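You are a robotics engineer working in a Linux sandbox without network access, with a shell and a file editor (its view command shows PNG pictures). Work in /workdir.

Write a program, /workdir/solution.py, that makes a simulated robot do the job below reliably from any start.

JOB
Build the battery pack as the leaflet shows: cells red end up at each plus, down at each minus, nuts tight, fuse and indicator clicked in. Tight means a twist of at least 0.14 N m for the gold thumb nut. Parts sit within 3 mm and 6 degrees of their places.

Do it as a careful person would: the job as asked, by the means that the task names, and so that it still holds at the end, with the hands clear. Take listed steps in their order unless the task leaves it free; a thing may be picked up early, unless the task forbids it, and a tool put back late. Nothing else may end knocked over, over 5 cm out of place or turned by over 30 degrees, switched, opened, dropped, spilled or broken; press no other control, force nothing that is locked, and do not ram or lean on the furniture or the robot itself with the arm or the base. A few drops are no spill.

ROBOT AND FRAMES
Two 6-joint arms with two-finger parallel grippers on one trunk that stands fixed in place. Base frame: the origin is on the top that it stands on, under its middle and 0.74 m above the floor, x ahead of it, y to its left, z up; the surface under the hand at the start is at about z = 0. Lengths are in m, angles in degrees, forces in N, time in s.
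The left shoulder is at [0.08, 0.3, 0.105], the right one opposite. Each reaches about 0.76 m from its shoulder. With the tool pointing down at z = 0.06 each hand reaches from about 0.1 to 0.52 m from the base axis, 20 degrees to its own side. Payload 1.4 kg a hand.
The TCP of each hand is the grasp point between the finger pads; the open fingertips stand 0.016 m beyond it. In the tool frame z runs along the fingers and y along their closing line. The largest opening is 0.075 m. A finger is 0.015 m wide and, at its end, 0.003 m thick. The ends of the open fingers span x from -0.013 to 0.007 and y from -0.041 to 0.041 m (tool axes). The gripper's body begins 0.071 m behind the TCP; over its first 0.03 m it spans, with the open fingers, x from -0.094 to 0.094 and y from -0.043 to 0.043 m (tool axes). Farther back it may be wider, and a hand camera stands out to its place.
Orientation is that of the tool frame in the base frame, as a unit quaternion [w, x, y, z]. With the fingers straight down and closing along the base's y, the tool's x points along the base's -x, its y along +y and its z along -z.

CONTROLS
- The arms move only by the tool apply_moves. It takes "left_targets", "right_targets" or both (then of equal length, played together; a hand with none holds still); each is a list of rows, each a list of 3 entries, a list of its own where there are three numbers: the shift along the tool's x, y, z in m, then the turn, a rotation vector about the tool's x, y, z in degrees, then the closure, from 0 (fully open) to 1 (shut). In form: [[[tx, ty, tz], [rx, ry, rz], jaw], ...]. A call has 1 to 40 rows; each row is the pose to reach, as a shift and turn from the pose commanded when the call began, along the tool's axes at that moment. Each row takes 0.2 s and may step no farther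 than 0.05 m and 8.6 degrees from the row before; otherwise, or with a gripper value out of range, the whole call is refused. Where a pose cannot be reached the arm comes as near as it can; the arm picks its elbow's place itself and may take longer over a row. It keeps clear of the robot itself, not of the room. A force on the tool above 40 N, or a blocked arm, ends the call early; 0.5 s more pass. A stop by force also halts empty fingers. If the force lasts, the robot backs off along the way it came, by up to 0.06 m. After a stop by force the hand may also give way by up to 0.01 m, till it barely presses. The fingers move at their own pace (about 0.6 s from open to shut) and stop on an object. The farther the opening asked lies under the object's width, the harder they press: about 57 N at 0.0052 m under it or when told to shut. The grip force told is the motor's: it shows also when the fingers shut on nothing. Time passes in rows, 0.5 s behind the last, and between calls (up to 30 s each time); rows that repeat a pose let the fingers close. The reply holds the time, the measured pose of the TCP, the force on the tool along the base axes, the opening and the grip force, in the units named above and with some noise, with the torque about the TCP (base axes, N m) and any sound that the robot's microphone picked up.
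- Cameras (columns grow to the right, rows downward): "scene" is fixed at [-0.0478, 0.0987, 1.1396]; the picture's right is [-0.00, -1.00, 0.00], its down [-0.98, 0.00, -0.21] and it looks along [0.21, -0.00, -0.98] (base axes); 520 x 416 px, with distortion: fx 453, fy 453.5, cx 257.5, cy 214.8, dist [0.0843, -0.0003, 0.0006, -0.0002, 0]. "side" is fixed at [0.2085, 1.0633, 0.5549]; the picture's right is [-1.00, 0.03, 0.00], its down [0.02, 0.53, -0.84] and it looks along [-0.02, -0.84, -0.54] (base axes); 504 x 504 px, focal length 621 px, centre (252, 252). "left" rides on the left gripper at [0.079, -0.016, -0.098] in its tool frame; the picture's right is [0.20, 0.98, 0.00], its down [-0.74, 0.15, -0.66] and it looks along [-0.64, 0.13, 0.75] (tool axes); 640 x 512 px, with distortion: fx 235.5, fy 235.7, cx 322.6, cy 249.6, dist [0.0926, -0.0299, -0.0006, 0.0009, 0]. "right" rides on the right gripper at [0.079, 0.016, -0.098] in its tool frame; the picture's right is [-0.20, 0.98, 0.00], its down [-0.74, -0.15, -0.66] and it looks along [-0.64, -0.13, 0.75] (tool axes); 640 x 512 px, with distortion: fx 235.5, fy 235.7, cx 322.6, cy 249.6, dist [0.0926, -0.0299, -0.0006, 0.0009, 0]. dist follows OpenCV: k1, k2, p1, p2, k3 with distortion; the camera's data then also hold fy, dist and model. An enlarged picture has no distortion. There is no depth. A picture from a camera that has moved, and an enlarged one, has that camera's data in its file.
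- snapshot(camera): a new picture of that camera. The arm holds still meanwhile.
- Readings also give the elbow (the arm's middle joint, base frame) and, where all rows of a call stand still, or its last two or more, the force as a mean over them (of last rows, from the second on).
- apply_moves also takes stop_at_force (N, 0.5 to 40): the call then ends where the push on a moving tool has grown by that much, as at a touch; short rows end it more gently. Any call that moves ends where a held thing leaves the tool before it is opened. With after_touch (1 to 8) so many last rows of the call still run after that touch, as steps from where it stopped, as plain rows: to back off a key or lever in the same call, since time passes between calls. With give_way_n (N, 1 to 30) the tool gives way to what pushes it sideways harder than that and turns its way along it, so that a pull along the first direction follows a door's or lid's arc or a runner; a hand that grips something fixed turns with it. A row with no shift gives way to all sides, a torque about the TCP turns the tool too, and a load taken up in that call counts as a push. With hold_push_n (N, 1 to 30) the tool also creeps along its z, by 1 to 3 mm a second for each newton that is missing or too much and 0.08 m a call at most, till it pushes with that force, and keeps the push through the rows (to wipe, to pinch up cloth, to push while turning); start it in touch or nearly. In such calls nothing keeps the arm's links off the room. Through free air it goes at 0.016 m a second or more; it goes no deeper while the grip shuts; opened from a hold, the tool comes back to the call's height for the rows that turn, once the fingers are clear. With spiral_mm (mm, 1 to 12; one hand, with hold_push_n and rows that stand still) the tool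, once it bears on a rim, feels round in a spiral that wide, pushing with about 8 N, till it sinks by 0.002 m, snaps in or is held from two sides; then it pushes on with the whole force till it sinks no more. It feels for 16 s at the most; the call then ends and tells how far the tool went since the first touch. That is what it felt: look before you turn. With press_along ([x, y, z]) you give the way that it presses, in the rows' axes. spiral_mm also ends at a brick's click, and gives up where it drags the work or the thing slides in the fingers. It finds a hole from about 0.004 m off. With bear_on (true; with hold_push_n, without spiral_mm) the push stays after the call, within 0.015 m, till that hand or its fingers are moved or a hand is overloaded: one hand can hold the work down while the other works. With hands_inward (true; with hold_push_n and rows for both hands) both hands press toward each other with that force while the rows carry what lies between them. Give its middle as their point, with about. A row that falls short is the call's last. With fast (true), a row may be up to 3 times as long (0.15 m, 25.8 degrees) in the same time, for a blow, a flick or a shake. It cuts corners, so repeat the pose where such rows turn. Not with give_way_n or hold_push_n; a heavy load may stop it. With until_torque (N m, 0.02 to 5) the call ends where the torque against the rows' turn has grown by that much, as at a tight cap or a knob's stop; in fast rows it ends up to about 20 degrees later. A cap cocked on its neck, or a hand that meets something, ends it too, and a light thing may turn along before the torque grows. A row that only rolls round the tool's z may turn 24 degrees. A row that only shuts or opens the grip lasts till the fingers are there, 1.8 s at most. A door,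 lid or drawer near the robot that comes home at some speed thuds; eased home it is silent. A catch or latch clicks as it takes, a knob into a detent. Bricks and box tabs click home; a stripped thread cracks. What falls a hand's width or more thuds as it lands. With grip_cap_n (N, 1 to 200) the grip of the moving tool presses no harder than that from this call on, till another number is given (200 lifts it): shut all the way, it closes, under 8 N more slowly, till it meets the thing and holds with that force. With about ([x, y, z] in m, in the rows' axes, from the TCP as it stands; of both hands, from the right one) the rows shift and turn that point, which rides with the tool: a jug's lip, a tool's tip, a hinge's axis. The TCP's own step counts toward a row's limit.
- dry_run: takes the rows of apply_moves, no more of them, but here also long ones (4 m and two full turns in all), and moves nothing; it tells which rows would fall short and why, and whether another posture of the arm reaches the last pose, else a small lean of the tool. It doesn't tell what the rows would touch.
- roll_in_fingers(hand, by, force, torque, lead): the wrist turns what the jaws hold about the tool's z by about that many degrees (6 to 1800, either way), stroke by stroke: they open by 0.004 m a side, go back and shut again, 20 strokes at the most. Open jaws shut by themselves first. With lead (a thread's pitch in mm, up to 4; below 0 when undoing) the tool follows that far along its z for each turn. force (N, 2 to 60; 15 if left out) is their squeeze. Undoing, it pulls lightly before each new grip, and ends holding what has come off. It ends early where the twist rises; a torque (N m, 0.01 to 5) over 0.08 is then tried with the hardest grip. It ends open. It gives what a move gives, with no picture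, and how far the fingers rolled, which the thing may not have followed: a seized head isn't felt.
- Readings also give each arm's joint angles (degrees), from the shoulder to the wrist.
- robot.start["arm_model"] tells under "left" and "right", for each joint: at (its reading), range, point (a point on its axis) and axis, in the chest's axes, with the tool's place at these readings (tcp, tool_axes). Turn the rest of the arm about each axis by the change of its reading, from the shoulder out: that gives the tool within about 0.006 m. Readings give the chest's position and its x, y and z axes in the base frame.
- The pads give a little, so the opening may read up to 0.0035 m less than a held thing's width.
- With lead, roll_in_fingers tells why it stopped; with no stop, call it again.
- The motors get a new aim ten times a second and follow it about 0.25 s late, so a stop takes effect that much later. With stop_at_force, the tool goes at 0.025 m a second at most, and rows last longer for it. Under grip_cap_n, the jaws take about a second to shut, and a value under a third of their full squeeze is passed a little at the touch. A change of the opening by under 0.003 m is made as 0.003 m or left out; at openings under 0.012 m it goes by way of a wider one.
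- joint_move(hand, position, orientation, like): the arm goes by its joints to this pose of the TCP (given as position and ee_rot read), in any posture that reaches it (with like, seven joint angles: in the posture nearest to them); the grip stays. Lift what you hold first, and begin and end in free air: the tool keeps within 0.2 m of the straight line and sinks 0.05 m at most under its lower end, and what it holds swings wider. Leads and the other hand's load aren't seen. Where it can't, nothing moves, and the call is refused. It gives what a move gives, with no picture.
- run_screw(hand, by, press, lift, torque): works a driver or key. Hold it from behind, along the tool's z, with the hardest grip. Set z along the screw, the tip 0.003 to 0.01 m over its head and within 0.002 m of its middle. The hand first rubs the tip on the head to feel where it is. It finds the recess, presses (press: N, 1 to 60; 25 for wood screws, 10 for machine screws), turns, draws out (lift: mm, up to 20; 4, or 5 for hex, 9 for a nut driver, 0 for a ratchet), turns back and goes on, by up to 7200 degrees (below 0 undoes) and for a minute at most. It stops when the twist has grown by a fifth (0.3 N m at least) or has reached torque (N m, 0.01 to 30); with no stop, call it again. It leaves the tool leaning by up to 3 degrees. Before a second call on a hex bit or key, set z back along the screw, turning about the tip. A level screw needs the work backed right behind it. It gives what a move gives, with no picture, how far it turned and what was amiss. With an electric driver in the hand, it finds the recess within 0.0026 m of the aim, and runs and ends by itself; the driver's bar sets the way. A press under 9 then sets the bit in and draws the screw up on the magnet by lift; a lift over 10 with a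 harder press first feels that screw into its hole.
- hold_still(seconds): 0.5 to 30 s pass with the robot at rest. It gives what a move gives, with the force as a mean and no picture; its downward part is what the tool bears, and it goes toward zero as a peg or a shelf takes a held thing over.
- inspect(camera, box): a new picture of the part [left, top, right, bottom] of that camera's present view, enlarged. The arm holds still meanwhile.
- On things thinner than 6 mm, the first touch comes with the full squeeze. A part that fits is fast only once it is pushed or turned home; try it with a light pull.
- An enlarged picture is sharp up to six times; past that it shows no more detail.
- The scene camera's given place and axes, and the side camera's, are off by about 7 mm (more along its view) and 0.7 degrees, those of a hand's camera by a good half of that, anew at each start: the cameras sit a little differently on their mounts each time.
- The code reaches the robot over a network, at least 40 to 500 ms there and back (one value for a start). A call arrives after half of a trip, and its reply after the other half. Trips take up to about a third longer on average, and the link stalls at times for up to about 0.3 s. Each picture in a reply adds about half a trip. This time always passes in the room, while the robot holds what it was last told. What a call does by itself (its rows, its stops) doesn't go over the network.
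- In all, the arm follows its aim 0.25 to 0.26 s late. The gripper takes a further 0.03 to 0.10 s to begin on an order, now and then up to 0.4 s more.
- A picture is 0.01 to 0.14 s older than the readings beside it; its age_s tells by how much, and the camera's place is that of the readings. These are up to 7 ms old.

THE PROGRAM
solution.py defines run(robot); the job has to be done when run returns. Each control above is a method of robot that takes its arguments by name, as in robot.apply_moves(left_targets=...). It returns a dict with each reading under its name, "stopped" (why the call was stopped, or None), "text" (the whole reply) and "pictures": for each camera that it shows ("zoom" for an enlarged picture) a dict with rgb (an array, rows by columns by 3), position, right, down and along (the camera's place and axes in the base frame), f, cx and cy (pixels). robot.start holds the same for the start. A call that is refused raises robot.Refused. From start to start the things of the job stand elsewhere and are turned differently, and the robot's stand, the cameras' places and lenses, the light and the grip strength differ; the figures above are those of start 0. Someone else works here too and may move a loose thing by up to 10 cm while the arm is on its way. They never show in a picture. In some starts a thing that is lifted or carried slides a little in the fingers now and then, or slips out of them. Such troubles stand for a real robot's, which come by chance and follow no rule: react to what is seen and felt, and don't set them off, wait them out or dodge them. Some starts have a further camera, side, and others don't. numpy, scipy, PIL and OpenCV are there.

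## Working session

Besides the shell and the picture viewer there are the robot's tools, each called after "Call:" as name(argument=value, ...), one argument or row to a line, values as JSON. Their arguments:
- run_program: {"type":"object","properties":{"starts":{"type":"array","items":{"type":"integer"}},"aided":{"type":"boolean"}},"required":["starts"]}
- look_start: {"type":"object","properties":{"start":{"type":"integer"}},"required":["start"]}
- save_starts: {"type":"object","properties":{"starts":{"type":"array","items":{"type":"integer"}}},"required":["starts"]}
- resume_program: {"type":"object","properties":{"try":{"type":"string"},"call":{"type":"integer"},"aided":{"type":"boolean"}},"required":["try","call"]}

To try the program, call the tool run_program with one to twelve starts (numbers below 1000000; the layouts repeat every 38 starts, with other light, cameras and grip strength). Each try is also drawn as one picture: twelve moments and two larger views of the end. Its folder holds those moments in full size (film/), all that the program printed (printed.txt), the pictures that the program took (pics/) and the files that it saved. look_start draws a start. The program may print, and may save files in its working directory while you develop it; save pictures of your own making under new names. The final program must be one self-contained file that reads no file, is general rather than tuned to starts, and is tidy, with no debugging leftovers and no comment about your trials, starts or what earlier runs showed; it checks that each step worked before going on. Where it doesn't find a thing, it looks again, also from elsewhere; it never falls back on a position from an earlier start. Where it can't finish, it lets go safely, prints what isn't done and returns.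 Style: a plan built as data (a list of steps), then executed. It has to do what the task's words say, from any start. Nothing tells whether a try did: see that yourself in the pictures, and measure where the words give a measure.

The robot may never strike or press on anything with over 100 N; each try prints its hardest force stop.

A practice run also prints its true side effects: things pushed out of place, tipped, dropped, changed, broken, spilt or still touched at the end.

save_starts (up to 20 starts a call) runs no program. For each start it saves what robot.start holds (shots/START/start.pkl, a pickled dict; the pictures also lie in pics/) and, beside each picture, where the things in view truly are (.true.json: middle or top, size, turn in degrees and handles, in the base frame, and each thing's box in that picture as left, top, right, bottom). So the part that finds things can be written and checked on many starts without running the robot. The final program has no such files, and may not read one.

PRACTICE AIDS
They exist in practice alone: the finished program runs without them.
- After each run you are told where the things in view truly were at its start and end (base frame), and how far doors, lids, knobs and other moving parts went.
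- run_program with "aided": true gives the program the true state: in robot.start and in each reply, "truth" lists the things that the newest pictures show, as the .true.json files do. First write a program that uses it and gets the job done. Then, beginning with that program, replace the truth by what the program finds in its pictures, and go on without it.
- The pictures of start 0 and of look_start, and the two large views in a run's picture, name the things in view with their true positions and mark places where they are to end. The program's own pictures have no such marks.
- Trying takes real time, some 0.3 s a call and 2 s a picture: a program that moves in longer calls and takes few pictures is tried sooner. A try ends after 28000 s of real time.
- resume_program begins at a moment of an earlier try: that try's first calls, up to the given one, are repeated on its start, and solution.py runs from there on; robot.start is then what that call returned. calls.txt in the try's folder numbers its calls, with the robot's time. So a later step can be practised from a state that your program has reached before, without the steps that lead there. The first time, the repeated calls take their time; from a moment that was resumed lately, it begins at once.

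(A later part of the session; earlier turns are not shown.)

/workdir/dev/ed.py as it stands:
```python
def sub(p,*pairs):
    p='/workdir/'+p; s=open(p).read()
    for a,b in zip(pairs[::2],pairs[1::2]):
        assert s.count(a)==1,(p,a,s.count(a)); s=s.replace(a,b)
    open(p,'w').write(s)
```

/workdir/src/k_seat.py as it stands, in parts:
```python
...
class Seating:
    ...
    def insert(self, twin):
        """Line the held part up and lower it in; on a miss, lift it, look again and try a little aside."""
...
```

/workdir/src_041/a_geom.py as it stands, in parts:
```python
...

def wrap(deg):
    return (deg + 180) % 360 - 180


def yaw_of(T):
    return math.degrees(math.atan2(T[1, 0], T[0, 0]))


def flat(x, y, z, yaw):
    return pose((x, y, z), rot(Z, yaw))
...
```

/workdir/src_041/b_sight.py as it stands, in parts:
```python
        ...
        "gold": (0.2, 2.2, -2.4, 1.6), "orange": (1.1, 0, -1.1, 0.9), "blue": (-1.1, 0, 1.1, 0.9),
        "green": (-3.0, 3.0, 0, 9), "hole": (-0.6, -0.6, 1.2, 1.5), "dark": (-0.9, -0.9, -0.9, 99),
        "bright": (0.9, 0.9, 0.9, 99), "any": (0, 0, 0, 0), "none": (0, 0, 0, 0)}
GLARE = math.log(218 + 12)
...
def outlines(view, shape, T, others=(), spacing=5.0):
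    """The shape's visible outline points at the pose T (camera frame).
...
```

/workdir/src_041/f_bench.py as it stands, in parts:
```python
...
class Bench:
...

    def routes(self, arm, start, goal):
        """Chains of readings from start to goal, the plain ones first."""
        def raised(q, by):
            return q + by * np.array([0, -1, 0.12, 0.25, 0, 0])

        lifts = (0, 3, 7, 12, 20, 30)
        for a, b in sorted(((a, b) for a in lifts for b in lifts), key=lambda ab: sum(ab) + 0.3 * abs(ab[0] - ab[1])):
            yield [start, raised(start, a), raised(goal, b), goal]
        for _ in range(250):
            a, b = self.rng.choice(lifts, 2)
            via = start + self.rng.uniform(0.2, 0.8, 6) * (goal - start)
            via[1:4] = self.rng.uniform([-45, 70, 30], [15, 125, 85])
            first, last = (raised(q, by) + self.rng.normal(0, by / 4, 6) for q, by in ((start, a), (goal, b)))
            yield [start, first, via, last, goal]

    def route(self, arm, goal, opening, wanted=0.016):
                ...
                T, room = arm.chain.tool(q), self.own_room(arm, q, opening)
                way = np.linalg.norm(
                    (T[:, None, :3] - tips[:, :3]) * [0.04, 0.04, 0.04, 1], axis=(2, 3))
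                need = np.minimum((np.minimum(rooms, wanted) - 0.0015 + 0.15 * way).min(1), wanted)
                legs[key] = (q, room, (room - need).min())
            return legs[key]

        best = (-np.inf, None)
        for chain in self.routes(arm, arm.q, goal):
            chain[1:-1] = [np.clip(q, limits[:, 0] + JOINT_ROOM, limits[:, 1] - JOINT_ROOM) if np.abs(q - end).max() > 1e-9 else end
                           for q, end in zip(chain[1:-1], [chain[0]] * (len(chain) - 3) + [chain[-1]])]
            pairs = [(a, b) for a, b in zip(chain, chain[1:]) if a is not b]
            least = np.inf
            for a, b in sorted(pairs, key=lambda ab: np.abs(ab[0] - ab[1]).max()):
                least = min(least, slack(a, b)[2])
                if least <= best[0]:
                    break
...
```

```bash
cd /workdir; python3 - <<'E'
import sys; sys.path.insert(0,'dev')
from ed import sub
sub('src/a_geom.py','''def wrap(deg):
    return (deg + 180) % 360 - 180


def yaw_of(T):
    return math.degrees(math.atan2(T[1, 0], T[0, 0]))


''','')
sub('src/f_bench.py','def routes(self, arm, start, goal):','def routes(self, start, goal):','self.routes(arm, arm.q, goal)','self.routes(arm.q, goal)')
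sub('src/b_sight.py','''        "green": (-3.0, 3.0, 0, 9), "hole": (-0.6, -0.6, 1.2, 1.5), "dark": (-0.9, -0.9, -0.9, 99),
        "bright": (0.9, 0.9, 0.9, 99), "any"''','''        "hole": (-0.6, -0.6, 1.2, 1.5), "dark": (-0.9, -0.9, -0.9, 99), "bright": (0.9, 0.9, 0.9, 99),
        "any"''')
E
grep -n "CUES" src/*.py; sed -n 81p src/c_parts.py; sed -n 143p src/f_bench.py; sed -n 193p src/g_eyes.py; cat src/i_find.py
```

```text
src/b_sight.py:14:CUES = {"red": (1.3, -1.3, 0, 1.3), "teal": (-1.4, 1.4, 0, 1.1), "yellow": (0.6, 0.6, -1.2, 1.5),
src/b_sight.py:257:    kinds = np.array([CUES[c] for c in cue], np.float32)
    return [pinch((x, 0, 5.5), yaw, tilt, 30, abs(x) / 50 + abs(90 - abs(90 - abs(tilt))) / 30, 4.0 - 2.5 * abs(math.sin(math.radians(tilt))))
            rooms += [from_balls(points[:, ::4], 0, its_balls, radii + aloof), from_balls(balls, radii + aloof, its_skin, np.zeros(1)),
                shares.append(len(outlines(lens, thing.shape, T, hiders, 1.0)[0]) / max(len(outlines(lens, thing.shape, T, (), 1.0)[0]), 1))
from h_plan import *

# ------------------------------------------------------- finding the things

HUES = {"red": (-14, 11), "orange": (11, 33), "yellow": (33, 70), "blue": (198, 245)}
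WORK_RADIUS = 0.53
REST_HEIGHT, REST_SPAN, IN_TRAY, IN_HOLDER = 0.016, 0.07, 0.004, 0.003
FIXTURES = (LEAFLET, TRAY, HOLDER, REST)

# What is looked for: the kind, how many, and the spots that give it away (colour, place on it in mm, area in mm2).
INVENTORY = [
    (LEAFLET, 1, [("orange", on_leaflet([66, 44, 0]), 40, 700), ("red", on_leaflet([40.5, 44.5, 0]), 60, 900)]),
    (BASE, 1, [("dark", (0, 0, 12), 5000, 22000), ("red", (-88, -22, 15), 60, 700)]),
    (BRIDGE, 1, [("red", (-64, 0, 8), 150, 1200)]),
    (SPACER, 1, [("yellow", (0, 0, 6), 1200, 9000)]),
    (TRAY, 1, [("bright", (0, 0, 16), 3000, 18000)] + [("red", (x, 27, 63), 60, 700) for x in (-52, 0, 52)]),
    (CELL, 6, [("red", (0, 0, 60), 50, 800)]),
    (INDICATOR, 1, [("blue", (0, 0, 13), 100, 1500)]),
    (FUSE, 1, [("orange", (0, 0, 15.5), 60, 800)]),
    (HOLDER, 1, [("dark", (0, 0, 8), 1200, 6000)]),
    (NUT, 2, [("yellow", (0, 0, 9), 30, 700), ("bright", (0, 0, 13), 60, 600), ("dark", (0, 0, 13), 8, 150)]),
]


def tints(view):
    """The picture's hue, saturation and value, with the table's colour taken as white."""
    uv = np.mgrid[:view.size[0]:8, :view.size[1]:8].reshape(2, -1).T
    places = view.at_height(uv, 0.0)
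    column, row = uv[(places[:, 0] > 0.08) & (places[:, 0] < 0.45) & (np.abs(places[:, 1]) < 1)].T
    table = np.median(view.smooth[row, column], 0) if len(row) else view.smooth.mean((0, 1))
    return np.moveaxis(cv2.cvtColor(view.smooth / np.maximum(table, 1), cv2.COLOR_RGB2HSV), 2, 0)


def spots_in(view):
    """For each colour, the middles of its patches and their areas (square radians)."""
    hue, saturation, value = tints(view)
    level = value / np.maximum(cv2.resize(ndimage.median_filter(value[::16, ::16], 21), value.shape[::-1]), 0.01)
    masks = {name: ((hue - low) % 360 < high - low) & (saturation > 0.3) & (value > 0.15) for name, (low, high) in HUES.items()}
    masks.update(dark=(level < 0.6) & (saturation < 0.5), bright=level > 1.12)
    spots = {}
    for name, mask in masks.items():
        mask = cv2.morphologyEx(mask.astype(np.uint8), cv2.MORPH_OPEN, np.ones((3, 3)))
        _, _, stats, middles = cv2.connectedComponentsWithStats(mask)
        spots[name] = (middles[1:], stats[1:, cv2.CC_STAT_AREA] / view.f.prod())
    return spots


def on_ground(view, mask):
    """For each cell of the ground, whether it lies in a mask of the view or outside the picture."""
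    uv = view.project(GROUND.reshape(-1, 3)).reshape(*GROUND.shape[:2], 2)
    size = max(round(view.f[0] / 180), 1)
    return (sample(cv2.blur(mask.astype(np.float32), (size, size)), uv) > 0.3) | ~view.within(uv, size + 3)


def unlike_table(view):
    """The pixels that show anything but bare table."""
    _, saturation, value = tints(view)
    log = np.log(value + 0.05)
    return (saturation > 0.22) | (np.abs(log) > 0.7) | (cv2.morphologyEx(log, cv2.MORPH_GRADIENT, np.ones((5, 5))) > 0.22)


def lying_spread(kind, T, shift, yaw, disturbed, on_table=False):
    """How a thing on the bench may be off a pose: by a shift (mm) and a yaw (degrees), and a little in its lie."""
    rise, lean = {LEAFLET: (4.0, 1.5), FUSE: (1.5, 4.0), INDICATOR: (2.0, 5.0), CELL: (1.0, 0.3)}.get(kind, (0.5, 0.3))
    if disturbed and kind.grips:
        rise, lean = (0.5, 2.0) if on_table else (3.0, max(lean, 3.0))
    upright = kind.round and abs(T[2, 2]) > 0.9
    return spread_of((shift, shift, rise), (lean, lean, 0.01 if upright else yaw), T[:3, :3])


class Sighting:
    """A fit in a view, the share of the outline that was in sight, and how unusual that way of lying is."""

    def __init__(self, view, fit, share, oddity):
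        self.view, self.fit = view, fit
        self.merit = fit.score * min(share / 0.7, 1) - oddity


class Finder:
    """Finds things in wide views by their colours and outlines."""

    def __init__(self, bench, eyes):
        self.bench, self.eyes = bench, eyes
        self.disturbed, self.mirages = False, []

    def arms_in(self, name):
        return [(shape, T, grow if name in CAMERA_MOUNTS else 0.012) for shape, T, grow in self.eyes.arm_hiders(self.bench.arms, name)]

    def prepared(self, view):
        view.arms, view.spots = self.arms_in(view.name), spots_in(view)
        return view

    def wanting(self, kind, count):
        return count - len(self.bench.all_of(kind))

    def missing(self):
        return [kind for kind, count, _ in INVENTORY if self.wanting(kind, count)]

    def hiders(self, view, thing=None):
        found = [(other.shape, other.pose, 0.001) for other in self.bench.things if other is not thing] + view.arms
        return [(shape, inv(view.pose) @ T, grow) for shape, T, grow in found]

    def over(self, kind, point):
        """Whether a point is above a fixture."""
        return any((np.abs(carry(inv(fixture.pose), point))[:2] < fixture.shape.half[:2]).all() for fixture in self.bench.all_of(kind))

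    def lies(self, kind):
        """The ways in which a kind of thing may lie, the usual ones first, and how odd each is.

        A nut that lies collar up also looks much like an upright one, but not the other way round."""
        usual = [pose()] if kind in FIXTURES + (BASE,) else kind.rests[:1] + [pose(IN_HOLDER * Z)] * (kind is FUSE)
        return [(lie, 0.0) for lie in usual] + [(lie, -0.12 if kind is NUT and lie[2, 2] < -0.9 else 0.04)
                                                 for lie in kind.rests[1:] if self.disturbed]

    def perch(self, kind, T):
        """The height of what a thing at the pose T stands on."""
        if kind in (SPACER, BRIDGE):
            return REST_HEIGHT if self.over(REST, T[:3, 3]) or not self.bench.all_of(REST) else 0.0
        return IN_TRAY if kind is CELL and T[2, 2] > 0.9 and self.over(TRAY, T[:3, 3]) else 0.0

    def guesses(self, view, kind, point, uv):
        """Poses that put a point of a thing at a pixel, with their spreads and oddities."""
        step = min(math.degrees(0.016 / kind.shape.radius), 30)
        A = adjoint(pose(point * (X if kind is LEAFLET else 1)))
        for lie, oddity in self.lies(kind):
            upright = kind.round and abs(lie[2, 2]) > 0.9
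            whole = 180 if len(kind.twins) == 2 and abs(lie[2, 2]) > 0.9 and not point[:2].any() else 360
            for yaw in (-98, -90, -82) if kind is LEAFLET else (0,) if upright else np.arange(0, whole, step):
                T = spin(Z, yaw) @ lie
                for _ in range(2):
                    T = raised(T, lie[2, 3] + self.perch(kind, T) - T[2, 3])
                    T = shifted(T, view.at_height(uv, carry(T, point)[2])[0] - carry(T, point))
                spread = lying_spread(kind, T, 2 + 30 * min(kind.shape.radius, 0.1), max(step / 3, 3), self.disturbed)
                yield T, A @ spread @ A.T, oddity

    def looks_of(self, kind):
        """A kind's shape; for the base, with what has been fitted to it."""
        return next((joined(thing, riders) for thing, riders in self.bench.lost.items() if thing.kind is kind), kind.shape)

    def unclaimed(self, eye, places):
        """Which places have no known part at them or before them, and no leaflet behind them."""
        free, far = np.ones(len(places), bool), np.linalg.norm(places - eye, axis=1)
        for thing in self.bench.things:
            back = inv(thing.pose)
            for solid in () if thing.kind in FIXTURES[1:] else thing.shape.solids:
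                hit, first = solid.crossing(carry(back, eye), carry(back, places), 0.001)
                free &= ~(hit & ((first < 1 + 0.015 / far) | (thing.kind is LEAFLET)))
        return free

    def sightings(self, view, kind, clue, count):
        """Fits of a kind of thing at those spots of a view that suit it best."""
        colour, point, least, most = clue
        point, (middles, areas) = np.array(point) * MM, view.spots[colour]
        places = view.at_height(middles, point[2])
        far = np.linalg.norm(places - view.pose[:3, 3], axis=1)
        sizes = areas * far ** 2 / MM ** 2
        squarely = (places - view.pose[:3, 3]) @ view.pose[:3, 2] / far
        likely = (sizes > least) & (sizes * squarely ** 3 < most) & self.unclaimed(view.pose[:3, 3], places)
        likely &= (places[:, 0] > -0.02) & (places[:, 0] < 0.7)
        for base in self.bench.all_of(BASE):
            likely &= np.linalg.norm(places - base.pose[:3, 3], axis=1) < WORK_RADIUS
        shape, options = self.looks_of(kind), []
        for k in np.flatnonzero(likely):
            part = view.around(middles[k], (2 * kind.shape.radius + 0.02) * view.f[0] / far[k] + 10)
            trials = {}
            for T, spread, oddity in self.guesses(view, kind, point, middles[k]):
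                fitter = Fitter(part, shape, inv(view.pose) @ T, spread)
                trials.setdefault(round(T[2, 2], 1), []).append((fitter.scatter(fitter.guess, 1.0, 120)[1].max(), oddity, fitter))
            options += [trial for group in trials.values() for trial in sorted(group, key=lambda trial: -trial[0])[:3]]
        hiders, found = self.hiders(view), []
        for _, oddity, fitter in sorted(options, key=lambda option: -option[0])[:(3 * count + 4) * (1 + self.disturbed)]:
            fit = fit_shape(fitter.view, shape, fitter.guess, 2 * fitter.spread, hiders)
            oddity += 0.15 * sum(seen is kind and gap(T, view.pose @ fit.T)[0] < 0.025 for seen, T in self.mirages)
            found.append(Sighting(view, fit, fit.count / max(len(outlines(fitter.view, shape, fit.T)[0]), 1), oddity))
        return found

    def clashes(self, kind, T):
        """Whether a thing at that pose would be inside another."""
        inside = carry(T, kind.shape.middle + 0.3 * (kind.shape.corners - kind.shape.middle))
        return any(other.shape.distance(carry(inv(other.pose), inside), FAR).min() < -0.002 for other in self.bench.things)

    def take_in(self, kind, view, fit):
        """Add a thing that was found; a part that has nothing else to rest on rests on the table."""
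        T = view.pose @ fit.T
        corners = carry(T, kind.shape.corners)
        alone = nearest(corners[None], np.zeros(1), [(other.shape, other.pose) for other in self.bench.things])[0] > 0.006
        on_table = self.disturbed and bool(kind.grips) and corners[:, 2].min() < (0.006 if alone else 0)
        T = raised(T, -corners[:, 2].min() * on_table)
        thing = self.bench.add(kind, T, lying_spread(kind, T, 40, 20, self.disturbed, on_table))
        self.eyes.learn(view, thing, tempered(fit, kind.shape))
        thing.examined = not self.disturbed and kind not in (FUSE, INDICATOR)
        return thing

    def search(self, views):
        """Look in the views for all that is still wanting; gives what was found."""
        new = []
        for kind, count, clues in INVENTORY:
            for clue in clues:
                if not self.wanting(kind, count):
                    break
                for view in views:
                    view.pose = self.eyes.cameras[view.name].pose
                found = [sighting for view in views for sighting in self.sightings(view, kind, clue, self.wanting(kind, count))]
                found.sort(key=lambda sighting: -sighting.merit)
                self.note(kind, clue, found)
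                for sighting in found:
                    enough = GOOD_FIT if kind in (SPACER, TRAY, LEAFLET) else SURE_FIT
                    if (self.wanting(kind, count) and min(sighting.merit, sighting.fit.score) > enough
                            and not self.clashes(kind, sighting.view.pose @ sighting.fit.T)):
                        new.append(self.take_in(kind, sighting.view, sighting.fit))
            if kind is BASE and self.wanting(kind, count):
                break
        self.place_rest()
        return new

    def place_rest(self):
        """The rest is known from the two frames that lie on it."""
        frames = self.bench.all_of(SPACER) + self.bench.all_of(BRIDGE)
        if len(frames) == 2 and not self.bench.all_of(REST):
            spacer, bridge = frames
            side = np.sign((inv(bridge.pose) @ spacer.pose)[1, 3])
            rest = self.bench.add(REST, pose((0, side * REST_SPAN / 2, -REST_HEIGHT)), spread_of((1.5, 1.5, 0.3), 0.3))
            rest.parent = bridge
            rest.attach(None)

    def map_clutter(self, views):
        """Mark as out of bounds whatever else stands on the bench, and what could not be seen."""
        bench, shape = self.bench, GROUND.shape[:2]
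        away = np.ones(shape, bool)
        cells = (corners_of([thing for thing in bench.things if thing.kind is not LEAFLET]) - GROUND[0, 0])[:, :2] / GRID
        away[tuple(np.clip(np.rint(cells), 0, np.array(shape) - 1).astype(int).T)] = False
        apart = ndimage.distance_transform_edt(away) * GRID
        odd, shaded, known = np.ones(shape, bool), np.ones(shape, bool), np.zeros(shape, bool)
        for view in views:
            view.pose = self.eyes.cameras[view.name].pose
            arms = view.covered(view.arms + [(POLE, pose(), 0.02)])
            outside = on_ground(view, np.zeros_like(arms))
            odd &= on_ground(view, unlike_table(view) | arms)
            shaded &= on_ground(view, arms) & ~outside
            known |= on_ground(view, view.covered([(thing.shape, thing.pose, 0.012) for thing in bench.things])) & ~outside
        bench.bare = (~odd | known) & (apart < 0.2)
        odd &= ~known & (apart > 0.08) & (GROUND[..., 0] > 0.1)
        for arm in bench.arms:
            odd &= np.linalg.norm(GROUND - arm.chain.foot, axis=2) > 0.15
        labels = ndimage.label(odd & ~shaded | ndimage.binary_closing(odd & ~shaded, iterations=2))[0]
        areas = np.bincount(labels.ravel())[labels] * GRID ** 2
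        heights = np.where((labels > 0) & (areas > 2.5e-4), np.minimum(0.6 * np.sqrt(areas) + 0.01, 0.1), 0.04 * (odd & shaded))
        bench.clutter = Terrain(np.maximum(heights, backdrop(0.52) * (apart > 0.1)))

    def note(self, *_):
        pass
```

```bash
cd /workdir; python3 - <<'E'
import sys; sys.path.insert(0,'dev')
from ed import sub
sub('src/c_parts.py','''/ 30, 4.0 - 2.5 * abs(math.sin(math.radians(tilt))))''','''/ 30,
                  4.0 - 2.5 * abs(math.sin(math.radians(tilt))))''')
sub('src/g_eyes.py','''                shares.append(len(outlines(lens, thing.shape, T, hiders, 1.0)[0]) / max(len(outlines(lens, thing.shape, T, (), 1.0)[0]), 1))
''','''                seen, whole = (len(outlines(lens, thing.shape, T, before, 1.0)[0]) for before in (hiders, ()))
                shares.append(seen / max(whole, 1))
''')
E
python3 dev/build.py
```

```text
2961 lines
```

Call:
run_program(
  starts=[40,43,47,50,56,58],
)

```text
start 40: the program ran to its end; ended at 1315 s after 1274 calls; force stops 0; side effects: pack fuse is still touched; picture: runs/048_start40/film.png
truly, at the start (base frame, m): pack base middle [0.356, 0.07, 0.046], turned 4.0 degrees; lithium cell middle [0.268, -0.072, 0.033], turned 95.0 degrees; lithium cell middle [0.347, -0.167, 0.037], turned -75.0 degrees; lithium cell middle [0.361, -0.217, 0.037], turned -75.0 degrees; lithium cell middle [0.386, -0.103, 0.037], turned -75.0 degrees; lithium cell middle [0.399, -0.153, 0.037], turned -75.0 degrees; lithium cell middle [0.413, -0.203, 0.037], turned -75.0 degrees; spacer frame middle [0.353, 0.265, 0.02], turned -98.0 degrees; contact bridge middle [0.422, 0.256, 0.021], turned -98.0 degrees; gold thumb nut middle [0.261, -0.224, 0.007], turned -92.0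 degrees; gold thumb nut middle [0.123, -0.186, 0.007], turned 115.0 degrees; plug-in fuse middle [0.203, 0.304, 0.005], turned -86.0 degrees; charge indicator middle [0.159, 0.135, 0.008], turned 114.0 degrees; frame rest middle [0.388, 0.26, 0.008], turned -98.0 degrees; cell block middle [0.373, -0.16, 0.008], turned -75.0 degrees; fuse holder middle [0.255, 0.225, 0.005], turned -90.0 degrees
truly, at the end (base frame, m): pack base middle [0.356, 0.071, 0.046], turned 4.0 degrees; lithium cell middle [0.299, 0.067, 0.041], turned 159.0 degrees; lithium cell middle [0.322, 0.068, 0.04], turned -56.0 degrees; lithium cell middle [0.414, 0.075, 0.04], turned -56.0 degrees; lithium cell middle [0.345, 0.07, 0.041], turned -56.0 degrees; lithium cell middle [0.39, 0.073, 0.04], turned -55.0 degrees; lithium cell middle [0.368, 0.072, 0.04], turned -41.0 degrees; spacer frame middle [0.356, 0.071, 0.052], turned -176.0 degrees; contact bridge middle [0.356, 0.071, 0.078], turned 4.0 degrees; gold thumb nut middle [0.274, 0.065, 0.089], turned 139.0 degrees; gold thumb nut middle [0.438, 0.076, 0.089], turned -178.0 degrees; plug-in fuse middle [0.277, 0.023, 0.137], turned -19.0 degrees; charge indicator middle [0.159, 0.135, 0.008], turned 114.0 degrees; cell block middle [0.373, -0.16, 0.008], turned -75.0 degrees; fuse holder middle [0.255, 0.225, 0.005], turned -90.0 degrees; frame rest middle [0.388, 0.26, 0.008], turned -98.0 degrees
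fuse clicked in: the fuse lies a little elsewhere
fuse clicked in: no way was found to bring the fuse to its seat
fuse clicked in: no way was found to bring the fuse to its seat
fuse clicked in: no way was found to bring the fuse to its seat
fuse clicked in: no way was found to bring the fuse to its seat
fuse clicked in: no way was found to bring the fuse to its seat
fuse clicked in: no way was found to bring the fuse to its seat
fuse clicked in: no way was found to bring the fuse to its seat
gave up: no way was found to bring the fuse to its seat
not done: fuse clicked in; indicator clicked in
the hands could not be cleared: there is no place to put the fuse down
END calls 1274 t 1314.9 real 2032

start 43: the program ran to its end; ended at 1493 s after 1406 calls; force stops 0; side effects: none; picture: runs/048_start43/film.png
truly, at the start (base frame, m): pack base middle [0.312, -0.031, 0.046], turned 4.0 degrees; lithium cell middle [0.398, -0.216, 0.037], turned -108.0 degrees; lithium cell middle [0.382, -0.265, 0.037], turned -108.0 degrees; lithium cell middle [0.365, -0.315, 0.037], turned -108.0 degrees; lithium cell middle [0.449, -0.233, 0.037], turned -108.0 degrees; lithium cell middle [0.433, -0.282, 0.037], turned -108.0 degrees; lithium cell middle [0.416, -0.332, 0.037], turned -108.0 degrees; spacer frame middle [0.315, 0.242, 0.02], turned -89.0 degrees; contact bridge middle [0.385, 0.242, 0.021], turned -89.0 degrees; gold thumb nut middle [0.091, -0.169, 0.007], turned -29.0 degrees; gold thumb nut middle [0.289, -0.341, 0.007], turned -22.0 degrees; plug-in fuse middle [0.191, 0.302, 0.005], turned 178.0 degrees; charge indicator middle [0.092, 0.164, 0.008], turned -146.0 degrees; cell block middle [0.407, -0.274, 0.008], turned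 -108.0 degrees; frame rest middle [0.35, 0.242, 0.008], turned -89.0 degrees; fuse holder middle [0.255, 0.175, 0.005], turned -90.0 degrees
truly, at the end (base frame, m): pack base middle [0.311, -0.023, 0.046], turned -1.0 degrees; lithium cell middle [0.254, -0.022, 0.041], turned -154.0 degrees; lithium cell middle [0.346, -0.024, 0.04], turned -80.0 degrees; lithium cell middle [0.323, -0.023, 0.041], turned -74.0 degrees; lithium cell middle [0.299, -0.023, 0.041], turned -169.0 degrees; lithium cell middle [0.277, -0.023, 0.041], turned -59.0 degrees; lithium cell middle [0.369, -0.024, 0.04], turned -34.0 degrees; spacer frame middle [0.311, -0.023, 0.052], turned -1.0 degrees; contact bridge middle [0.311, -0.023, 0.078], turned -1.0 degrees; gold thumb nut middle [0.393, -0.025, 0.089], turned -45.0 degrees; gold thumb nut middle [0.229, -0.022, 0.09], turned 170.0 degrees; plug-in fuse middle [0.275, -0.022, 0.088], turned -1.0 degrees; charge indicator middle [0.341, -0.023, 0.087], turned -1.0 degrees; signal generator middle [0.325, 0.675, 0.048], turned -90.0 degrees; frame rest middle [0.35, 0.242, 0.008], turned -89.0 degrees; fuse holder middle [0.255, 0.175, 0.005], turned -90.0 degrees
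nut 1 on its stud: the nut is not where it was
nut 1 on its stud: the nut is not where it was
END calls 1406 t 1493.2 real 2238

start 47: the program ran to its end; ended at 1767 s after 1756 calls; force stops 0; side effects: none; picture: runs/048_start47/film.png
truly, at the start (base frame, m): pack base middle [0.307, 0.094, 0.046], turned 136.0 degrees; lithium cell middle [0.281, -0.108, 0.037], turned -83.0 degrees; lithium cell middle [0.287, -0.16, 0.037], turned -83.0 degrees; lithium cell middle [0.293, -0.212, 0.037], turned -83.0 degrees; lithium cell middle [0.334, -0.102, 0.037], turned -83.0 degrees; lithium cell middle [0.341, -0.154, 0.037], turned -83.0 degrees; lithium cell middle [0.347, -0.205, 0.037], turned -83.0 degrees; spacer frame middle [0.305, 0.302, 0.02], turned -94.0 degrees; contact bridge middle [0.375, 0.297, 0.021], turned -94.0 degrees; gold thumb nut middle [0.089, -0.016, 0.007], turned -58.0 degrees; gold thumb nut middle [0.049, -0.131, 0.007], turned -80.0 degrees; plug-in fuse middle [0.071, 0.43, 0.005], turned 46.0 degrees; charge indicator middle [0.166, 0.225, 0.008], turned -73.0 degrees; frame rest middle [0.34, 0.3, 0.008], turned -94.0 degrees; cell block middle [0.314, -0.157, 0.008], turned -83.0 degrees; fuse holder middle [0.205, 0.325, 0.005], turned -90.0 degrees
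truly, at the end (base frame, m): pack base middle [0.302, 0.091, 0.046], turned 133.0 degrees; lithium cell middle [0.326, 0.067, 0.04], turned -95.0 degrees; lithium cell middle [0.263, 0.134, 0.04], turned -114.0 degrees; lithium cell middle [0.341, 0.05, 0.04], turned -70.0 degrees; lithium cell middle [0.279, 0.117, 0.04], turned -57.0 degrees; lithium cell middle [0.295, 0.1, 0.04], turned -99.0 degrees; spacer frame middle [0.303, 0.092, 0.052], turned 133.0 degrees; contact bridge middle [0.303, 0.092, 0.078], turned 133.0 degrees; gold thumb nut middle [0.358, 0.031, 0.089], turned 43.0 degrees; gold thumb nut middle [0.246, 0.152, 0.089], turned -25.0 degrees; plug-in fuse middle [0.327, 0.066, 0.088], turned 133.0 degrees; charge indicator middle [0.282, 0.114, 0.087], turned 133.0 degrees; keypad board middle [0.24, -0.535, 0.027], turned -90.0 degrees; fuse holder middle [0.205, 0.325, 0.005], turned -90.0 degrees; plate rest middle [0.28, -0.535, 0.009], turned -90.0 degrees; switch plate middle [0.32, -0.535, 0.021], turned -90.0 degrees
nut 1 on its stud: the nut is not where it was
nut 1 on its stud: the right arm was stopped: stopped in row 15 (right hand): the held thing left the tool; the commanded pose is now the measured one
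nut 2 on its stud: the robot itself is in the left arm's way
fuse clicked in: the left arm was stopped: stopped in row 13 (left hand): the held thing left the tool; the commanded pose is now the measured one
END calls 1756 t 1766.6 real 2748

start 50: the program ran to its end; ended at 1836 s after 1410 calls; force stops 0; side effects: none; picture: runs/048_start50/film.png
truly, at the start (base frame, m): pack base middle [0.363, -0.17, 0.046], turned -55.0 degrees; lithium cell middle [0.265, -0.309, 0.037], turned -87.0 degrees; lithium cell middle [0.268, -0.361, 0.037], turned -87.0 degrees; lithium cell middle [0.271, -0.413, 0.037], turned -87.0 degrees; lithium cell middle [0.319, -0.306, 0.037], turned -87.0 degrees; lithium cell middle [0.322, -0.358, 0.037], turned -87.0 degrees; lithium cell middle [0.325, -0.41, 0.037], turned -87.0 degrees; spacer frame middle [0.36, 0.057, 0.02], turned -89.0 degrees; contact bridge middle [0.43, 0.058, 0.021], turned -89.0 degrees; gold thumb nut middle [0.158, -0.191, 0.007], turned -46.0 degrees; gold thumb nut middle [0.176, -0.329, 0.007], turned -30.0 degrees; plug-in fuse middle [0.198, 0.047, 0.005], turned -150.0 degrees; charge indicator middle [0.143, -0.029, 0.008], turned 92.0 degrees; cell block middle [0.295, -0.36, 0.008], turned -87.0 degrees; frame rest middle [0.395, 0.058, 0.008], turned -89.0 degrees; fuse holder middle [0.255, 0.075, 0.005], turned -90.0 degrees
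truly, at the end (base frame, m): pack base middle [0.36, -0.172, 0.046], turned -61.0 degrees; lithium cell middle [0.355, -0.163, 0.041], turned -72.0 degrees; lithium cell middle [0.343, -0.143, 0.04], turned -139.0 degrees; lithium cell middle [0.389, -0.223, 0.041], turned -79.0 degrees; lithium cell middle [0.332, -0.123, 0.04], turned -177.0 degrees; lithium cell middle [0.377, -0.203, 0.041], turned -57.0 degrees; lithium cell middle [0.366, -0.183, 0.041], turned -169.0 degrees; spacer frame middle [0.36, -0.173, 0.052], turned 120.0 degrees; contact bridge middle [0.36, -0.173, 0.078], turned -61.0 degrees; gold thumb nut middle [0.32, -0.101, 0.089], turned 63.0 degrees; gold thumb nut middle [0.401, -0.244, 0.09], turned 100.0 degrees; plug-in fuse middle [0.402, -0.12, 0.005], turned 112.0 degrees; charge indicator middle [0.143, -0.029, 0.008], turned 92.0 degrees; cell block middle [0.295, -0.36, 0.008], turned -87.0 degrees; signal generator middle [0.325, 0.575, 0.048], turned -90.0 degrees; oscilloscope middle [0.325, 0.76, 0.068], turned -90.0 degrees
fuse clicked in: the fuse is not where it was
fuse clicked in: the fuse is not in its seat
fuse clicked in: the fuse is not where it was
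fuse clicked in: the fuse is not where it was
fuse clicked in: the fuse is not where it was
fuse clicked in: the fuse is not where it was
fuse clicked in: the fuse is not where it was
fuse clicked in: the fuse is not where it was
gave up: the fuse is not where it was
not done: fuse clicked in; indicator clicked in
END calls 1410 t 1835.5 real 2601

start 56: the program ran to its end; ended at 1930 s after 1610 calls; force stops 0; side effects: none; picture: runs/048_start56/film.png
truly, at the start (base frame, m): pack base middle [0.278, 0.014, 0.046], turned -174.0 degrees; lithium cell middle [0.374, -0.119, 0.037], turned -74.0 degrees; lithium cell middle [0.388, -0.169, 0.037], turned -74.0 degrees; lithium cell middle [0.403, -0.219, 0.037], turned -74.0 degrees; lithium cell middle [0.426, -0.104, 0.037], turned -74.0 degrees; lithium cell middle [0.44, -0.154, 0.037], turned -74.0 degrees; lithium cell middle [0.455, -0.204, 0.037], turned -74.0 degrees; spacer frame middle [0.375, 0.226, 0.02], turned -85.0 degrees; contact bridge middle [0.445, 0.231, 0.021], turned -85.0 degrees; gold thumb nut middle [0.262, -0.084, 0.007], turned 60.0 degrees; gold thumb nut middle [0.309, -0.106, 0.007], turned -66.0 degrees; plug-in fuse middle [0.169, 0.165, 0.005], turned -103.0 degrees; charge indicator middle [0.299, 0.168, 0.008], turned -43.0 degrees; frame rest middle [0.41, 0.228, 0.008], turned -85.0 degrees; cell block middle [0.414, -0.161, 0.008], turned -74.0 degrees; fuse holder middle [0.255, 0.275, 0.005], turned -90.0 degrees
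truly, at the end (base frame, m): pack base middle [0.277, 0.019, 0.046], turned -177.0 degrees; lithium cell middle [0.335, 0.021, 0.04], turned -101.0 degrees; lithium cell middle [0.243, 0.017, 0.04], turned -26.0 degrees; lithium cell middle [0.266, 0.018, 0.04], turned 47.0 degrees; lithium cell middle [0.289, 0.019, 0.04], turned -57.0 degrees; lithium cell middle [0.311, 0.02, 0.04], turned -134.0 degrees; lithium cell middle [0.22, 0.015, 0.04], turned -119.0 degrees; spacer frame middle [0.277, 0.018, 0.052], turned 3.0 degrees; contact bridge middle [0.277, 0.018, 0.078], turned -177.0 degrees; gold thumb nut middle [0.359, 0.022, 0.089], turned 168.0 degrees; gold thumb nut middle [0.195, 0.015, 0.089], turned -113.0 degrees; plug-in fuse middle [0.313, 0.02, 0.088], turned 3.0 degrees; charge indicator middle [0.247, 0.017, 0.087], turned -177.0 degrees; keypad board middle [0.29, -0.585, 0.027], turned -90.0 degrees; fuse holder middle [0.255, 0.275, 0.005], turned -90.0 degrees; plate rest middle [0.33, -0.585, 0.009], turned -90.0 degrees
fuse clicked in: the fuse does not go in
indicator clicked in: the indicator has not clicked in
END calls 1610 t 1930.2 real 3112

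start 58: the program ran to its end; ended at 1951 s after 1417 calls; force stops 0; side effects: none; picture: runs/048_start58/film.png
truly, at the start (base frame, m): pack base middle [0.294, 0.045, 0.046], turned -170.0 degrees; lithium cell middle [0.259, -0.032, 0.033], turned -165.0 degrees; lithium cell middle [0.329, -0.197, 0.037], turned -102.0 degrees; lithium cell middle [0.318, -0.248, 0.037], turned -102.0 degrees; lithium cell middle [0.28, -0.093, 0.033], turned 33.0 degrees; lithium cell middle [0.381, -0.209, 0.037], turned -102.0 degrees; lithium cell middle [0.37, -0.26, 0.037], turned -102.0 degrees; spacer frame middle [0.364, 0.348, 0.02], turned -108.0 degrees; contact bridge middle [0.431, 0.326, 0.021], turned -108.0 degrees; gold thumb nut middle [0.34, -0.073, 0.007], turned 133.0 degrees; gold thumb nut middle [0.27, -0.249, 0.007], turned -85.0 degrees; plug-in fuse middle [0.213, 0.265, 0.005], turned -111.0 degrees; charge indicator middle [0.336, 0.16, 0.008], turned -14.0 degrees; frame rest middle [0.397, 0.337, 0.008], turned -108.0 degrees; cell block middle [0.355, -0.203, 0.008], turned -102.0 degrees; fuse holder middle [0.255, 0.275, 0.005], turned -90.0 degrees
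truly, at the end (base frame, m): pack base middle [0.294, 0.045, 0.046], turned -171.0 degrees; lithium cell middle [0.351, 0.054, 0.04], turned -97.0 degrees; lithium cell middle [0.26, 0.04, 0.04], turned -65.0 degrees; lithium cell middle [0.283, 0.043, 0.04], turned -67.0 degrees; lithium cell middle [0.305, 0.047, 0.04], turned 41.0 degrees; lithium cell middle [0.328, 0.05, 0.04], turned -38.0 degrees; lithium cell middle [0.237, 0.036, 0.041], turned -39.0 degrees; spacer frame middle [0.294, 0.045, 0.052], turned -171.0 degrees; contact bridge middle [0.294, 0.045, 0.078], turned -171.0 degrees; gold thumb nut middle [0.375, 0.057, 0.089], turned -173.0 degrees; gold thumb nut middle [0.213, 0.032, 0.089], turned 66.0 degrees; plug-in fuse middle [0.1, 0.128, 0.005], turned 161.0 degrees; charge indicator middle [0.336, 0.16, 0.008], turned -14.0 degrees; keypad board middle [0.29, -0.585, 0.027], turned -90.0 degrees; fuse holder middle [0.255, 0.275, 0.005], turned -90.0 degrees; plate rest middle [0.33, -0.585, 0.009], turned -90.0 degrees
fuse clicked in: the fingers shut to 32 mm on the fuse
fuse clicked in: the fingers shut to 33 mm on the fuse
fuse clicked in: the fingers shut to 32 mm on the fuse
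fuse clicked in: the fingers shut to 32 mm on the fuse
fuse clicked in: the fingers shut to 32 mm on the fuse
fuse clicked in: the fingers shut to 32 mm on the fuse
fuse clicked in: the fingers shut to 32 mm on the fuse
fuse clicked in: the fingers shut to 32 mm on the fuse
gave up: the fingers shut to 32 mm on the fuse
not done: fuse clicked in; indicator clicked in
END calls 1417 t 1950.9 real 2725
```

```bash
cd /workdir; for s in 40 58; do echo == $s; awk '/STEP 11/{f=1} f' runs/048_start$s/log.txt | grep -v -E "creep| pack " | cut -c1-150 | head -28; done
```

```text
== 40
c1231 t1207 STEP 11 fuse clicked in real 1895
c1234 t1209   find fuse orange left 0.92@0.22,0.31 0.66@0.22,0.31 0.66@0.22,0.31 0.39@0.21,0.29
c1234 t1209   found ['fuse'] missing []
c1234 t1209   plan fuse [218.94 314.23   3.97] L+112@13~R-40@18 12.2 2s
c1237 t1215     look l fus 0.95/121 d1.2 a0.5
c1239 t1216     look l fus 0.95/123 d0.3 a0.2
c1242 t1220     gripped w 24.6 F 54
c1244 t1221     look l fus 0.98/86 d0.4 a0.2
c1244 t1221   plan fuse [219.33 315.1   34.05] L+112@13~R-40@18 10.8 1s
c1247 t1227     look l fus 1.00/85 d0.2 a0.4
c1250 t1232     look r fus 0.83/67 d22.2 a5.4
c1250 t1232 >>> fuse clicked in: the fuse lies a little elsewhere
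c1253 t1235 >>> fuse clicked in: no way was found to bring the fuse to its seat
c1256 t1247 >>> fuse clicked in: no way was found to bring the fuse to its seat
c1259 t1258 >>> fuse clicked in: no way was found to bring the fuse to its seat
c1262 t1270 >>> fuse clicked in: no way was found to bring the fuse to its seat
c1265 t1282 >>> fuse clicked in: no way was found to bring the fuse to its seat
c1268 t1293 >>> fuse clicked in: no way was found to bring the fuse to its seat
c1271 t1304 >>> fuse clicked in: no way was found to bring the fuse to its seat
c1271 t1304 >>> gave up: no way was found to bring the fuse to its seat
c1271 t1304 >>> not done: fuse clicked in; indicator clicked in
c1274 t1315 >>> the hands could not be cleared: there is no place to put the fuse down
c1274 t1315 END real 2032
== 58
c1226 t1606 STEP 11 fuse clicked in real 2438
c1229 t1608   find fuse orange left 0.92@0.24,0.26 0.67@0.24,0.26 0.65@0.24,0.26 0.46@0.22,0.26
c1229 t1608   found ['fuse'] missing []
c1229 t1608   plan fuse [235.87 260.12   4.15] L+100@14~R-40@18 11.4 3s
c1232 t1616     look l fus 0.92/121 d1.9 a0.4
c1235 t1618     look l fus 0.94/121 d0.3 a0.1
c1240 t1625     gripped w 24.8 F 52
c1242 t1628     look l fus 0.98/76 d1.2 a0.3
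c1242 t1628   plan fuse [235.73 261.73  35.58] L+100@15~R-40@18 11.9 2s
c1245 t1636     look l fus 0.61/73 d0.1 a0.5
c1249 t1643     look r fus 0.82/95 d1.7 a0.5
c1252 t1646     look r fus 0.96/85 d0.3 a0.2
c1256 t1658 >>> fuse clicked in: the fingers shut to 32 mm on the fuse
c1259 t1662   plan fuse [352.92 102.07 129.17] L+100@15~R-40@18 11.1 4s
c1265 t1674     look l fus 0.99/75 d1.4 a2.2
c1269 t1680     look r fus 0.94/83 d0.9 a1.7
c1273 t1684     look r fus 0.98/87 d0.3 a0.4
c1280 t1699 >>> fuse clicked in: the fingers shut to 33 mm on the fuse
c1283 t1703   plan fuse [ 380.12 -125.03  174.25] L+100@15~R-47@18 11.5 5s
c1289 t1714     look l fus 1.00/74 d0.4 a1.4
c1293 t1722     look r fus 0.99/81 d1.1 a1.0
c1296 t1725     look r fus 1.00/83 d0.2 a0.1
c1301 t1738 >>> fuse clicked in: the fingers shut to 32 mm on the fuse
c1304 t1742   plan fuse [406.19 -76.14 190.94] L+100@15~R-40@18 11.1 4s
c1310 t1755     look l fus 1.00/74 d0.5 a0.9
c1313 t1760     look r fus 0.96/82 d1.7 a1.3
c1316 t1763     look r fus 0.80/87 d0.5 a0.2
c1321 t1776 >>> fuse clicked in: the fingers shut to 32 mm on the fuse
```

```bash
cd /workdir; cat src/h_plan.py
```

```text
import heapq
import itertools

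from g_eyes import *

# ------------------------------------------------- which hand holds it how

JAW_SPARE = 0.016
HOVER, AIR_BACK = 0.035, 0.04
EXCHANGE_COST = 5.0


def in_mm(length):
    return int(round(length / MM))


def strain(room):
    """The cost of coming so near a joint's limit (degrees)."""
    return np.where(room > JOINT_ROOM, np.maximum(9 - room, 0) ** 2 / 25 + 0.2 / (1 + np.abs(room) / 10), np.inf)


def crowding(room):
    """The cost of having so little room (m)."""
    return np.where(room > -0.0012, (np.maximum(0.005 - room, 0) / 0.003) ** 2, np.inf)


def backed(T, way):
    return T @ pose((0, 0, -way))


def raised(T, way):
    return shifted(T, way * Z)


class Hold:
    """An arm's grip on a part that is at a place; grasp is the tool's pose in the part's frame."""

    def __init__(self, arm, grip, place, twin, cost):
        self.arm, self.grip, self.place, self.twin, self.cost = arm, grip, place, twin, cost
        self.grasp = twin @ grip.T
        self.tool = place @ self.grasp
        self.opening = grip.width + JAW_SPARE
        self.in_air = False


class Planner:
    """Finds the holds by which a part gets from where it is to its seat, changing hands or grips if it must."""

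    def __init__(self, bench, thing):
        self.bench, self.thing, self.kind = bench, thing, thing.kind
        self.obstacles = bench.obstacles([thing])
        self.banks, self.tables = {}, {}

    def strains(self, arm, grip, places, away, way):
        """For each place and twin of the part, the strain of holding it there and going so far away."""
        tools = places[:, None] @ self.kind.twins @ grip.T
        cost = np.full(tools.shape[:2], np.inf)
        near = arm.chain.room(arm.chain.solve(tools)) > -7
        near[:, 1:] &= not grip.rough
        if near.any():
            q = arm.readings_for(np.stack([tools[near], away(tools[near], way)]))
            cost[near] = strain(arm.chain.room(q).min(0)) + np.abs(q[0, :, 5]) / 600
        return cost

    def crowded(self, hold, lift):
        """The cost of the want of room to take a part up from a place or to put it there, and of balks near it."""
        arm, room = hold.arm, self.bench.room
        q = arm.readings_for(np.array([raised(hold.tool, h) for h in (0, 0.012, 0.026, lift)]))
        least = room(arm, q, in_mm(hold.opening), self.obstacles + [(self.kind.shape, hold.place)]).min()
        if least > -0.0012:
            least = min(least, room(arm, q[:1], in_mm(hold.grip.width), self.obstacles)[0],
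                        room(arm, q[-1:], in_mm(hold.grip.width), self.obstacles, (self.kind, inv(hold.grasp)))[0] + 0.003)
        return float(crowding(least)) + 1.5 * sum(gap(arm.chain.tool(barred), hold.tool)[0] < 0.1 for barred in arm.barred)

    def hold_at(self, arm, grip, place, lift):
        """The best of an arm's holds with one grip at a place."""
        cost = self.strains(arm, grip, place[None], raised, lift)[0]
        best = None
        for k in np.argsort(cost):
            if cost[k] >= (best.cost if best else np.inf):
                break
            hold = Hold(arm, grip, place, self.kind.twins[k], cost[k])
            hold.cost += self.crowded(hold, lift)
            if hold.cost < (best.cost if best else np.inf):
                best = hold
        return best

    def bank(self, where):
        """Places at which the part may change hands."""
        if where not in self.banks:
            rng = self.bench.rng
            if where == "air":
                count = 12000 // len(self.kind.twins) + 600
                middles = rng.uniform([0.16, -0.14, 0.11], [0.42, 0.14, 0.26], (count, 3))
                places = pose(middles, Rotation.random(count, rng).as_matrix()) @ pose(-self.kind.shape.middle)
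            else:
                rest = min(self.kind.rests, key=lambda rest: angle(rest[2, :3], self.thing.pose[2, :3]))
                if self.kind in (CELL, SPACER, BRIDGE) and abs(rest[2, 2]) < 0.5:
                    rest = self.kind.rests[0]
                yaws = [0] if self.kind.round else range(0, 360 // len(self.kind.twins), 20)
                places = np.array([flat(x, y, 0, yaw) @ rest for x, y in self.bench.free_spots(self.kind) for yaw in yaws])
            self.banks[where] = places.reshape(-1, 4, 4)
        return self.banks[where]

    def table(self, where, arm, grip):
        key = (where, arm, grip)
        if key not in self.tables:
            away, way = (backed, AIR_BACK) if where == "air" else (raised, HOVER)
            self.tables[key] = self.strains(arm, grip, self.bank(where), away, way)
        return self.tables[key]

    def on_table(self, giver, taker):
        """The holds for standing the part on a free spot and taking it anew."""
        cost = self.table("table", *giver).min(1, initial=np.inf) + self.table("table", *taker).min(1, initial=np.inf)
        best = (np.inf, None, None)
        for k in np.argsort(cost)[:6]:
            if cost[k] + 0.3 < best[0]:
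                put = self.hold_at(*giver, self.bank("table")[k], HOVER)
                take = put and self.hold_at(*taker, self.bank("table")[k], HOVER)
                if take and put.cost + take.cost < best[0]:
                    best = (put.cost + take.cost, put, take)
        return best

    def hands_apart(self, giver, taker):
        """For each twin of the taker's grip, the cost of the want of room between the hands and round the part."""
        (first, held), (second, grip) = giver, taker
        tools = self.kind.twins @ grip.T
        least = np.inf
        for shut, wide in ((held.width, grip.width + JAW_SPARE), (held.width + JAW_SPARE, grip.width)):
            skin, margins = hand_skin(second.side, in_mm(wide))
            others = [(hand_shape(first.side, in_mm(shut)), held.T)] + [(self.kind.shape, pose())] * (wide > grip.width)
            least = np.minimum(least, nearest(spread_over(tools, skin), margins, others) - 0.002)
        return crowding(least)

    def in_air(self, giver, taker):
        """The holds for passing the part from hand to hand."""
        best = (np.inf, None, None)
        apart = self.hands_apart(giver, taker)
        if np.isinf(apart).all():
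            return best
        twins, count = self.kind.twins, len(self.kind.twins)
        gives, takes = self.table("air", *giver), self.table("air", *taker)
        useful = np.flatnonzero(np.isfinite(gives.min(1) + takes.min(1)))
        cost = gives[useful, :, None] + takes[useful, None, :] + apart[(np.arange(count) - np.arange(count)[:, None]) % count]
        cost += 4 * self.bank("air")[useful, 2, 3][:, None, None]
        pairs = cost.reshape(len(useful), count * count)
        for k in np.argsort(pairs.min(1))[:12]:
            i, j = divmod(pairs[k].argmin(), count)
            if pairs[k].min() + 0.3 < best[0]:
                place = self.bank("air")[useful[k]] @ twins[i]
                give, take = Hold(*giver, place, twins[0], 0), Hold(*taker, place, twins[(j - i) % count], 0)
                total = pairs[k].min() + self.crowded_in_air(give, take)
                best = min(best, (total, give, take), key=lambda option: option[0])
        return best

    def crowded_in_air(self, give, take):
        q = [hold.arm.readings_for(np.array([hold.tool, backed(hold.tool, AIR_BACK)])) for hold in (give, take)]
        least = np.inf
        for hold, own, mate, theirs in ((give, q[0], take, q[1]), (take, q[1], give, q[0])):
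            wide, load = in_mm(hold.opening), (self.kind, inv(hold.grasp))
            least = min(least, self.bench.room(hold.arm, own, wide, self.obstacles, load).min() - 0.012,
                        self.bench.room(hold.arm, own, wide, [], None, (theirs[0], in_mm(mate.grip.width))).min())
        return float(crowding(least))

    def rough_grips(self):
        """Grips from all round on a small part as it lies."""
        corners = carry(self.thing.pose, self.kind.shape.corners)
        middle, low = carry(self.thing.pose, self.kind.shape.middle), corners[:, 2].min()
        for yaw, tilt in itertools.product(range(0, 360, 15), (0, 15, -15, 30, -30, -45, -60)):
            across = (corners - middle) @ rot(Z, yaw)[:, 1]
            grip = pinch(np.r_[middle[:2], low + 0.006] / MM, yaw, tilt, 2 * np.abs(across).max() / MM, depth=2.5 - abs(tilt) / 30)
            if grip.width < FULL_OPENING - JAW_SPARE:
                yield Grip(inv(self.thing.pose) @ grip.T, grip.width, grip.depth, abs(tilt) / 30 + grip.width / 0.01, rough=True)

    def first_holds(self, grips):
        holds = (self.hold_at(arm, grip, self.thing.pose, HOVER) for grip in grips for arm in self.bench.arms)
        return [hold for hold in holds if hold]

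    def chain(self, seat, lift):
        """The cheapest holds, in turn, from where the part is to the seat: taken, then given up and taken anew, then seated."""
        arms, thing = self.bench.arms, self.thing
        holder = thing.parent if isinstance(thing.parent, Arm) else None
        nodes = [(arm, grip) for arm in arms for grip in self.kind.grips]
        if holder:
            starts = [Hold(holder, holder.grip_now(), thing.pose, np.eye(4), 0.0)]
        else:
            starts = self.first_holds(self.kind.grips) or self.first_holds(self.kind.edge_grips) or sorted(
                self.first_holds(self.rough_grips()), key=lambda hold: hold.cost + hold.grip.cost)[:6]
        last = nodes + [(holder, starts[0].grip)] if holder and not holder.grip.rough else nodes
        ends = {node: self.hold_at(*node, seat, lift) for node in last}
        ends = {node: hold for node, hold in ends.items() if hold}
        if not starts or not ends:
            raise Trouble(f"no hand can {'seat' if starts else 'take'} the {self.kind.name}")
        least = min(hold.cost + node[1].cost for node, hold in ends.items())

        def to_go(node):
            return min(ends[node].cost if node in ends else np.inf, EXCHANGE_COST + least)

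        order = itertools.count()
        queue = [(hold.cost + hold.grip.cost + to_go((hold.arm, hold.grip)), next(order), hold.cost + hold.grip.cost, [hold], None)
                 for hold in starts]
        heapq.heapify(queue)
        reached, tried, best = set(), 0, (np.inf, None)
        while queue and queue[0][0] + tried / 60 < best[0] and tried < 1500:
            _, _, cost, holds, coming = heapq.heappop(queue)
            node = (holds[-1].arm, holds[-1].grip)
            if coming is None and node not in reached:
                reached.add(node)
                if node in ends and cost + ends[node].cost < best[0]:
                    best = (cost + ends[node].cost, holds + [ends[node]])
                for other in nodes if len(holds) < 7 else ():
                    for way in (self.in_air,) * (other[0] is not node[0] and not node[1].rough) + (self.on_table,):
                        rough = cost + EXCHANGE_COST + other[1].cost + 0.5
                        heapq.heappush(queue, (rough + to_go(other), next(order), cost, holds, (way, other)))
            elif coming is not None and coming[1] not in reached:
                way, other = coming
                extra, give, take = way(node, other)
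                tried += 1
                if take:
                    give.in_air = way == self.in_air
                    cost += EXCHANGE_COST + other[1].cost + extra
                    heapq.heappush(queue, (cost + to_go(other), next(order), cost, holds + [give, take], None))
        self.tried = tried
        if best[1] is None:
            raise Trouble(f"no way was found to bring the {self.kind.name} to its seat")
        self.total = best[0]
        return best[1]
```

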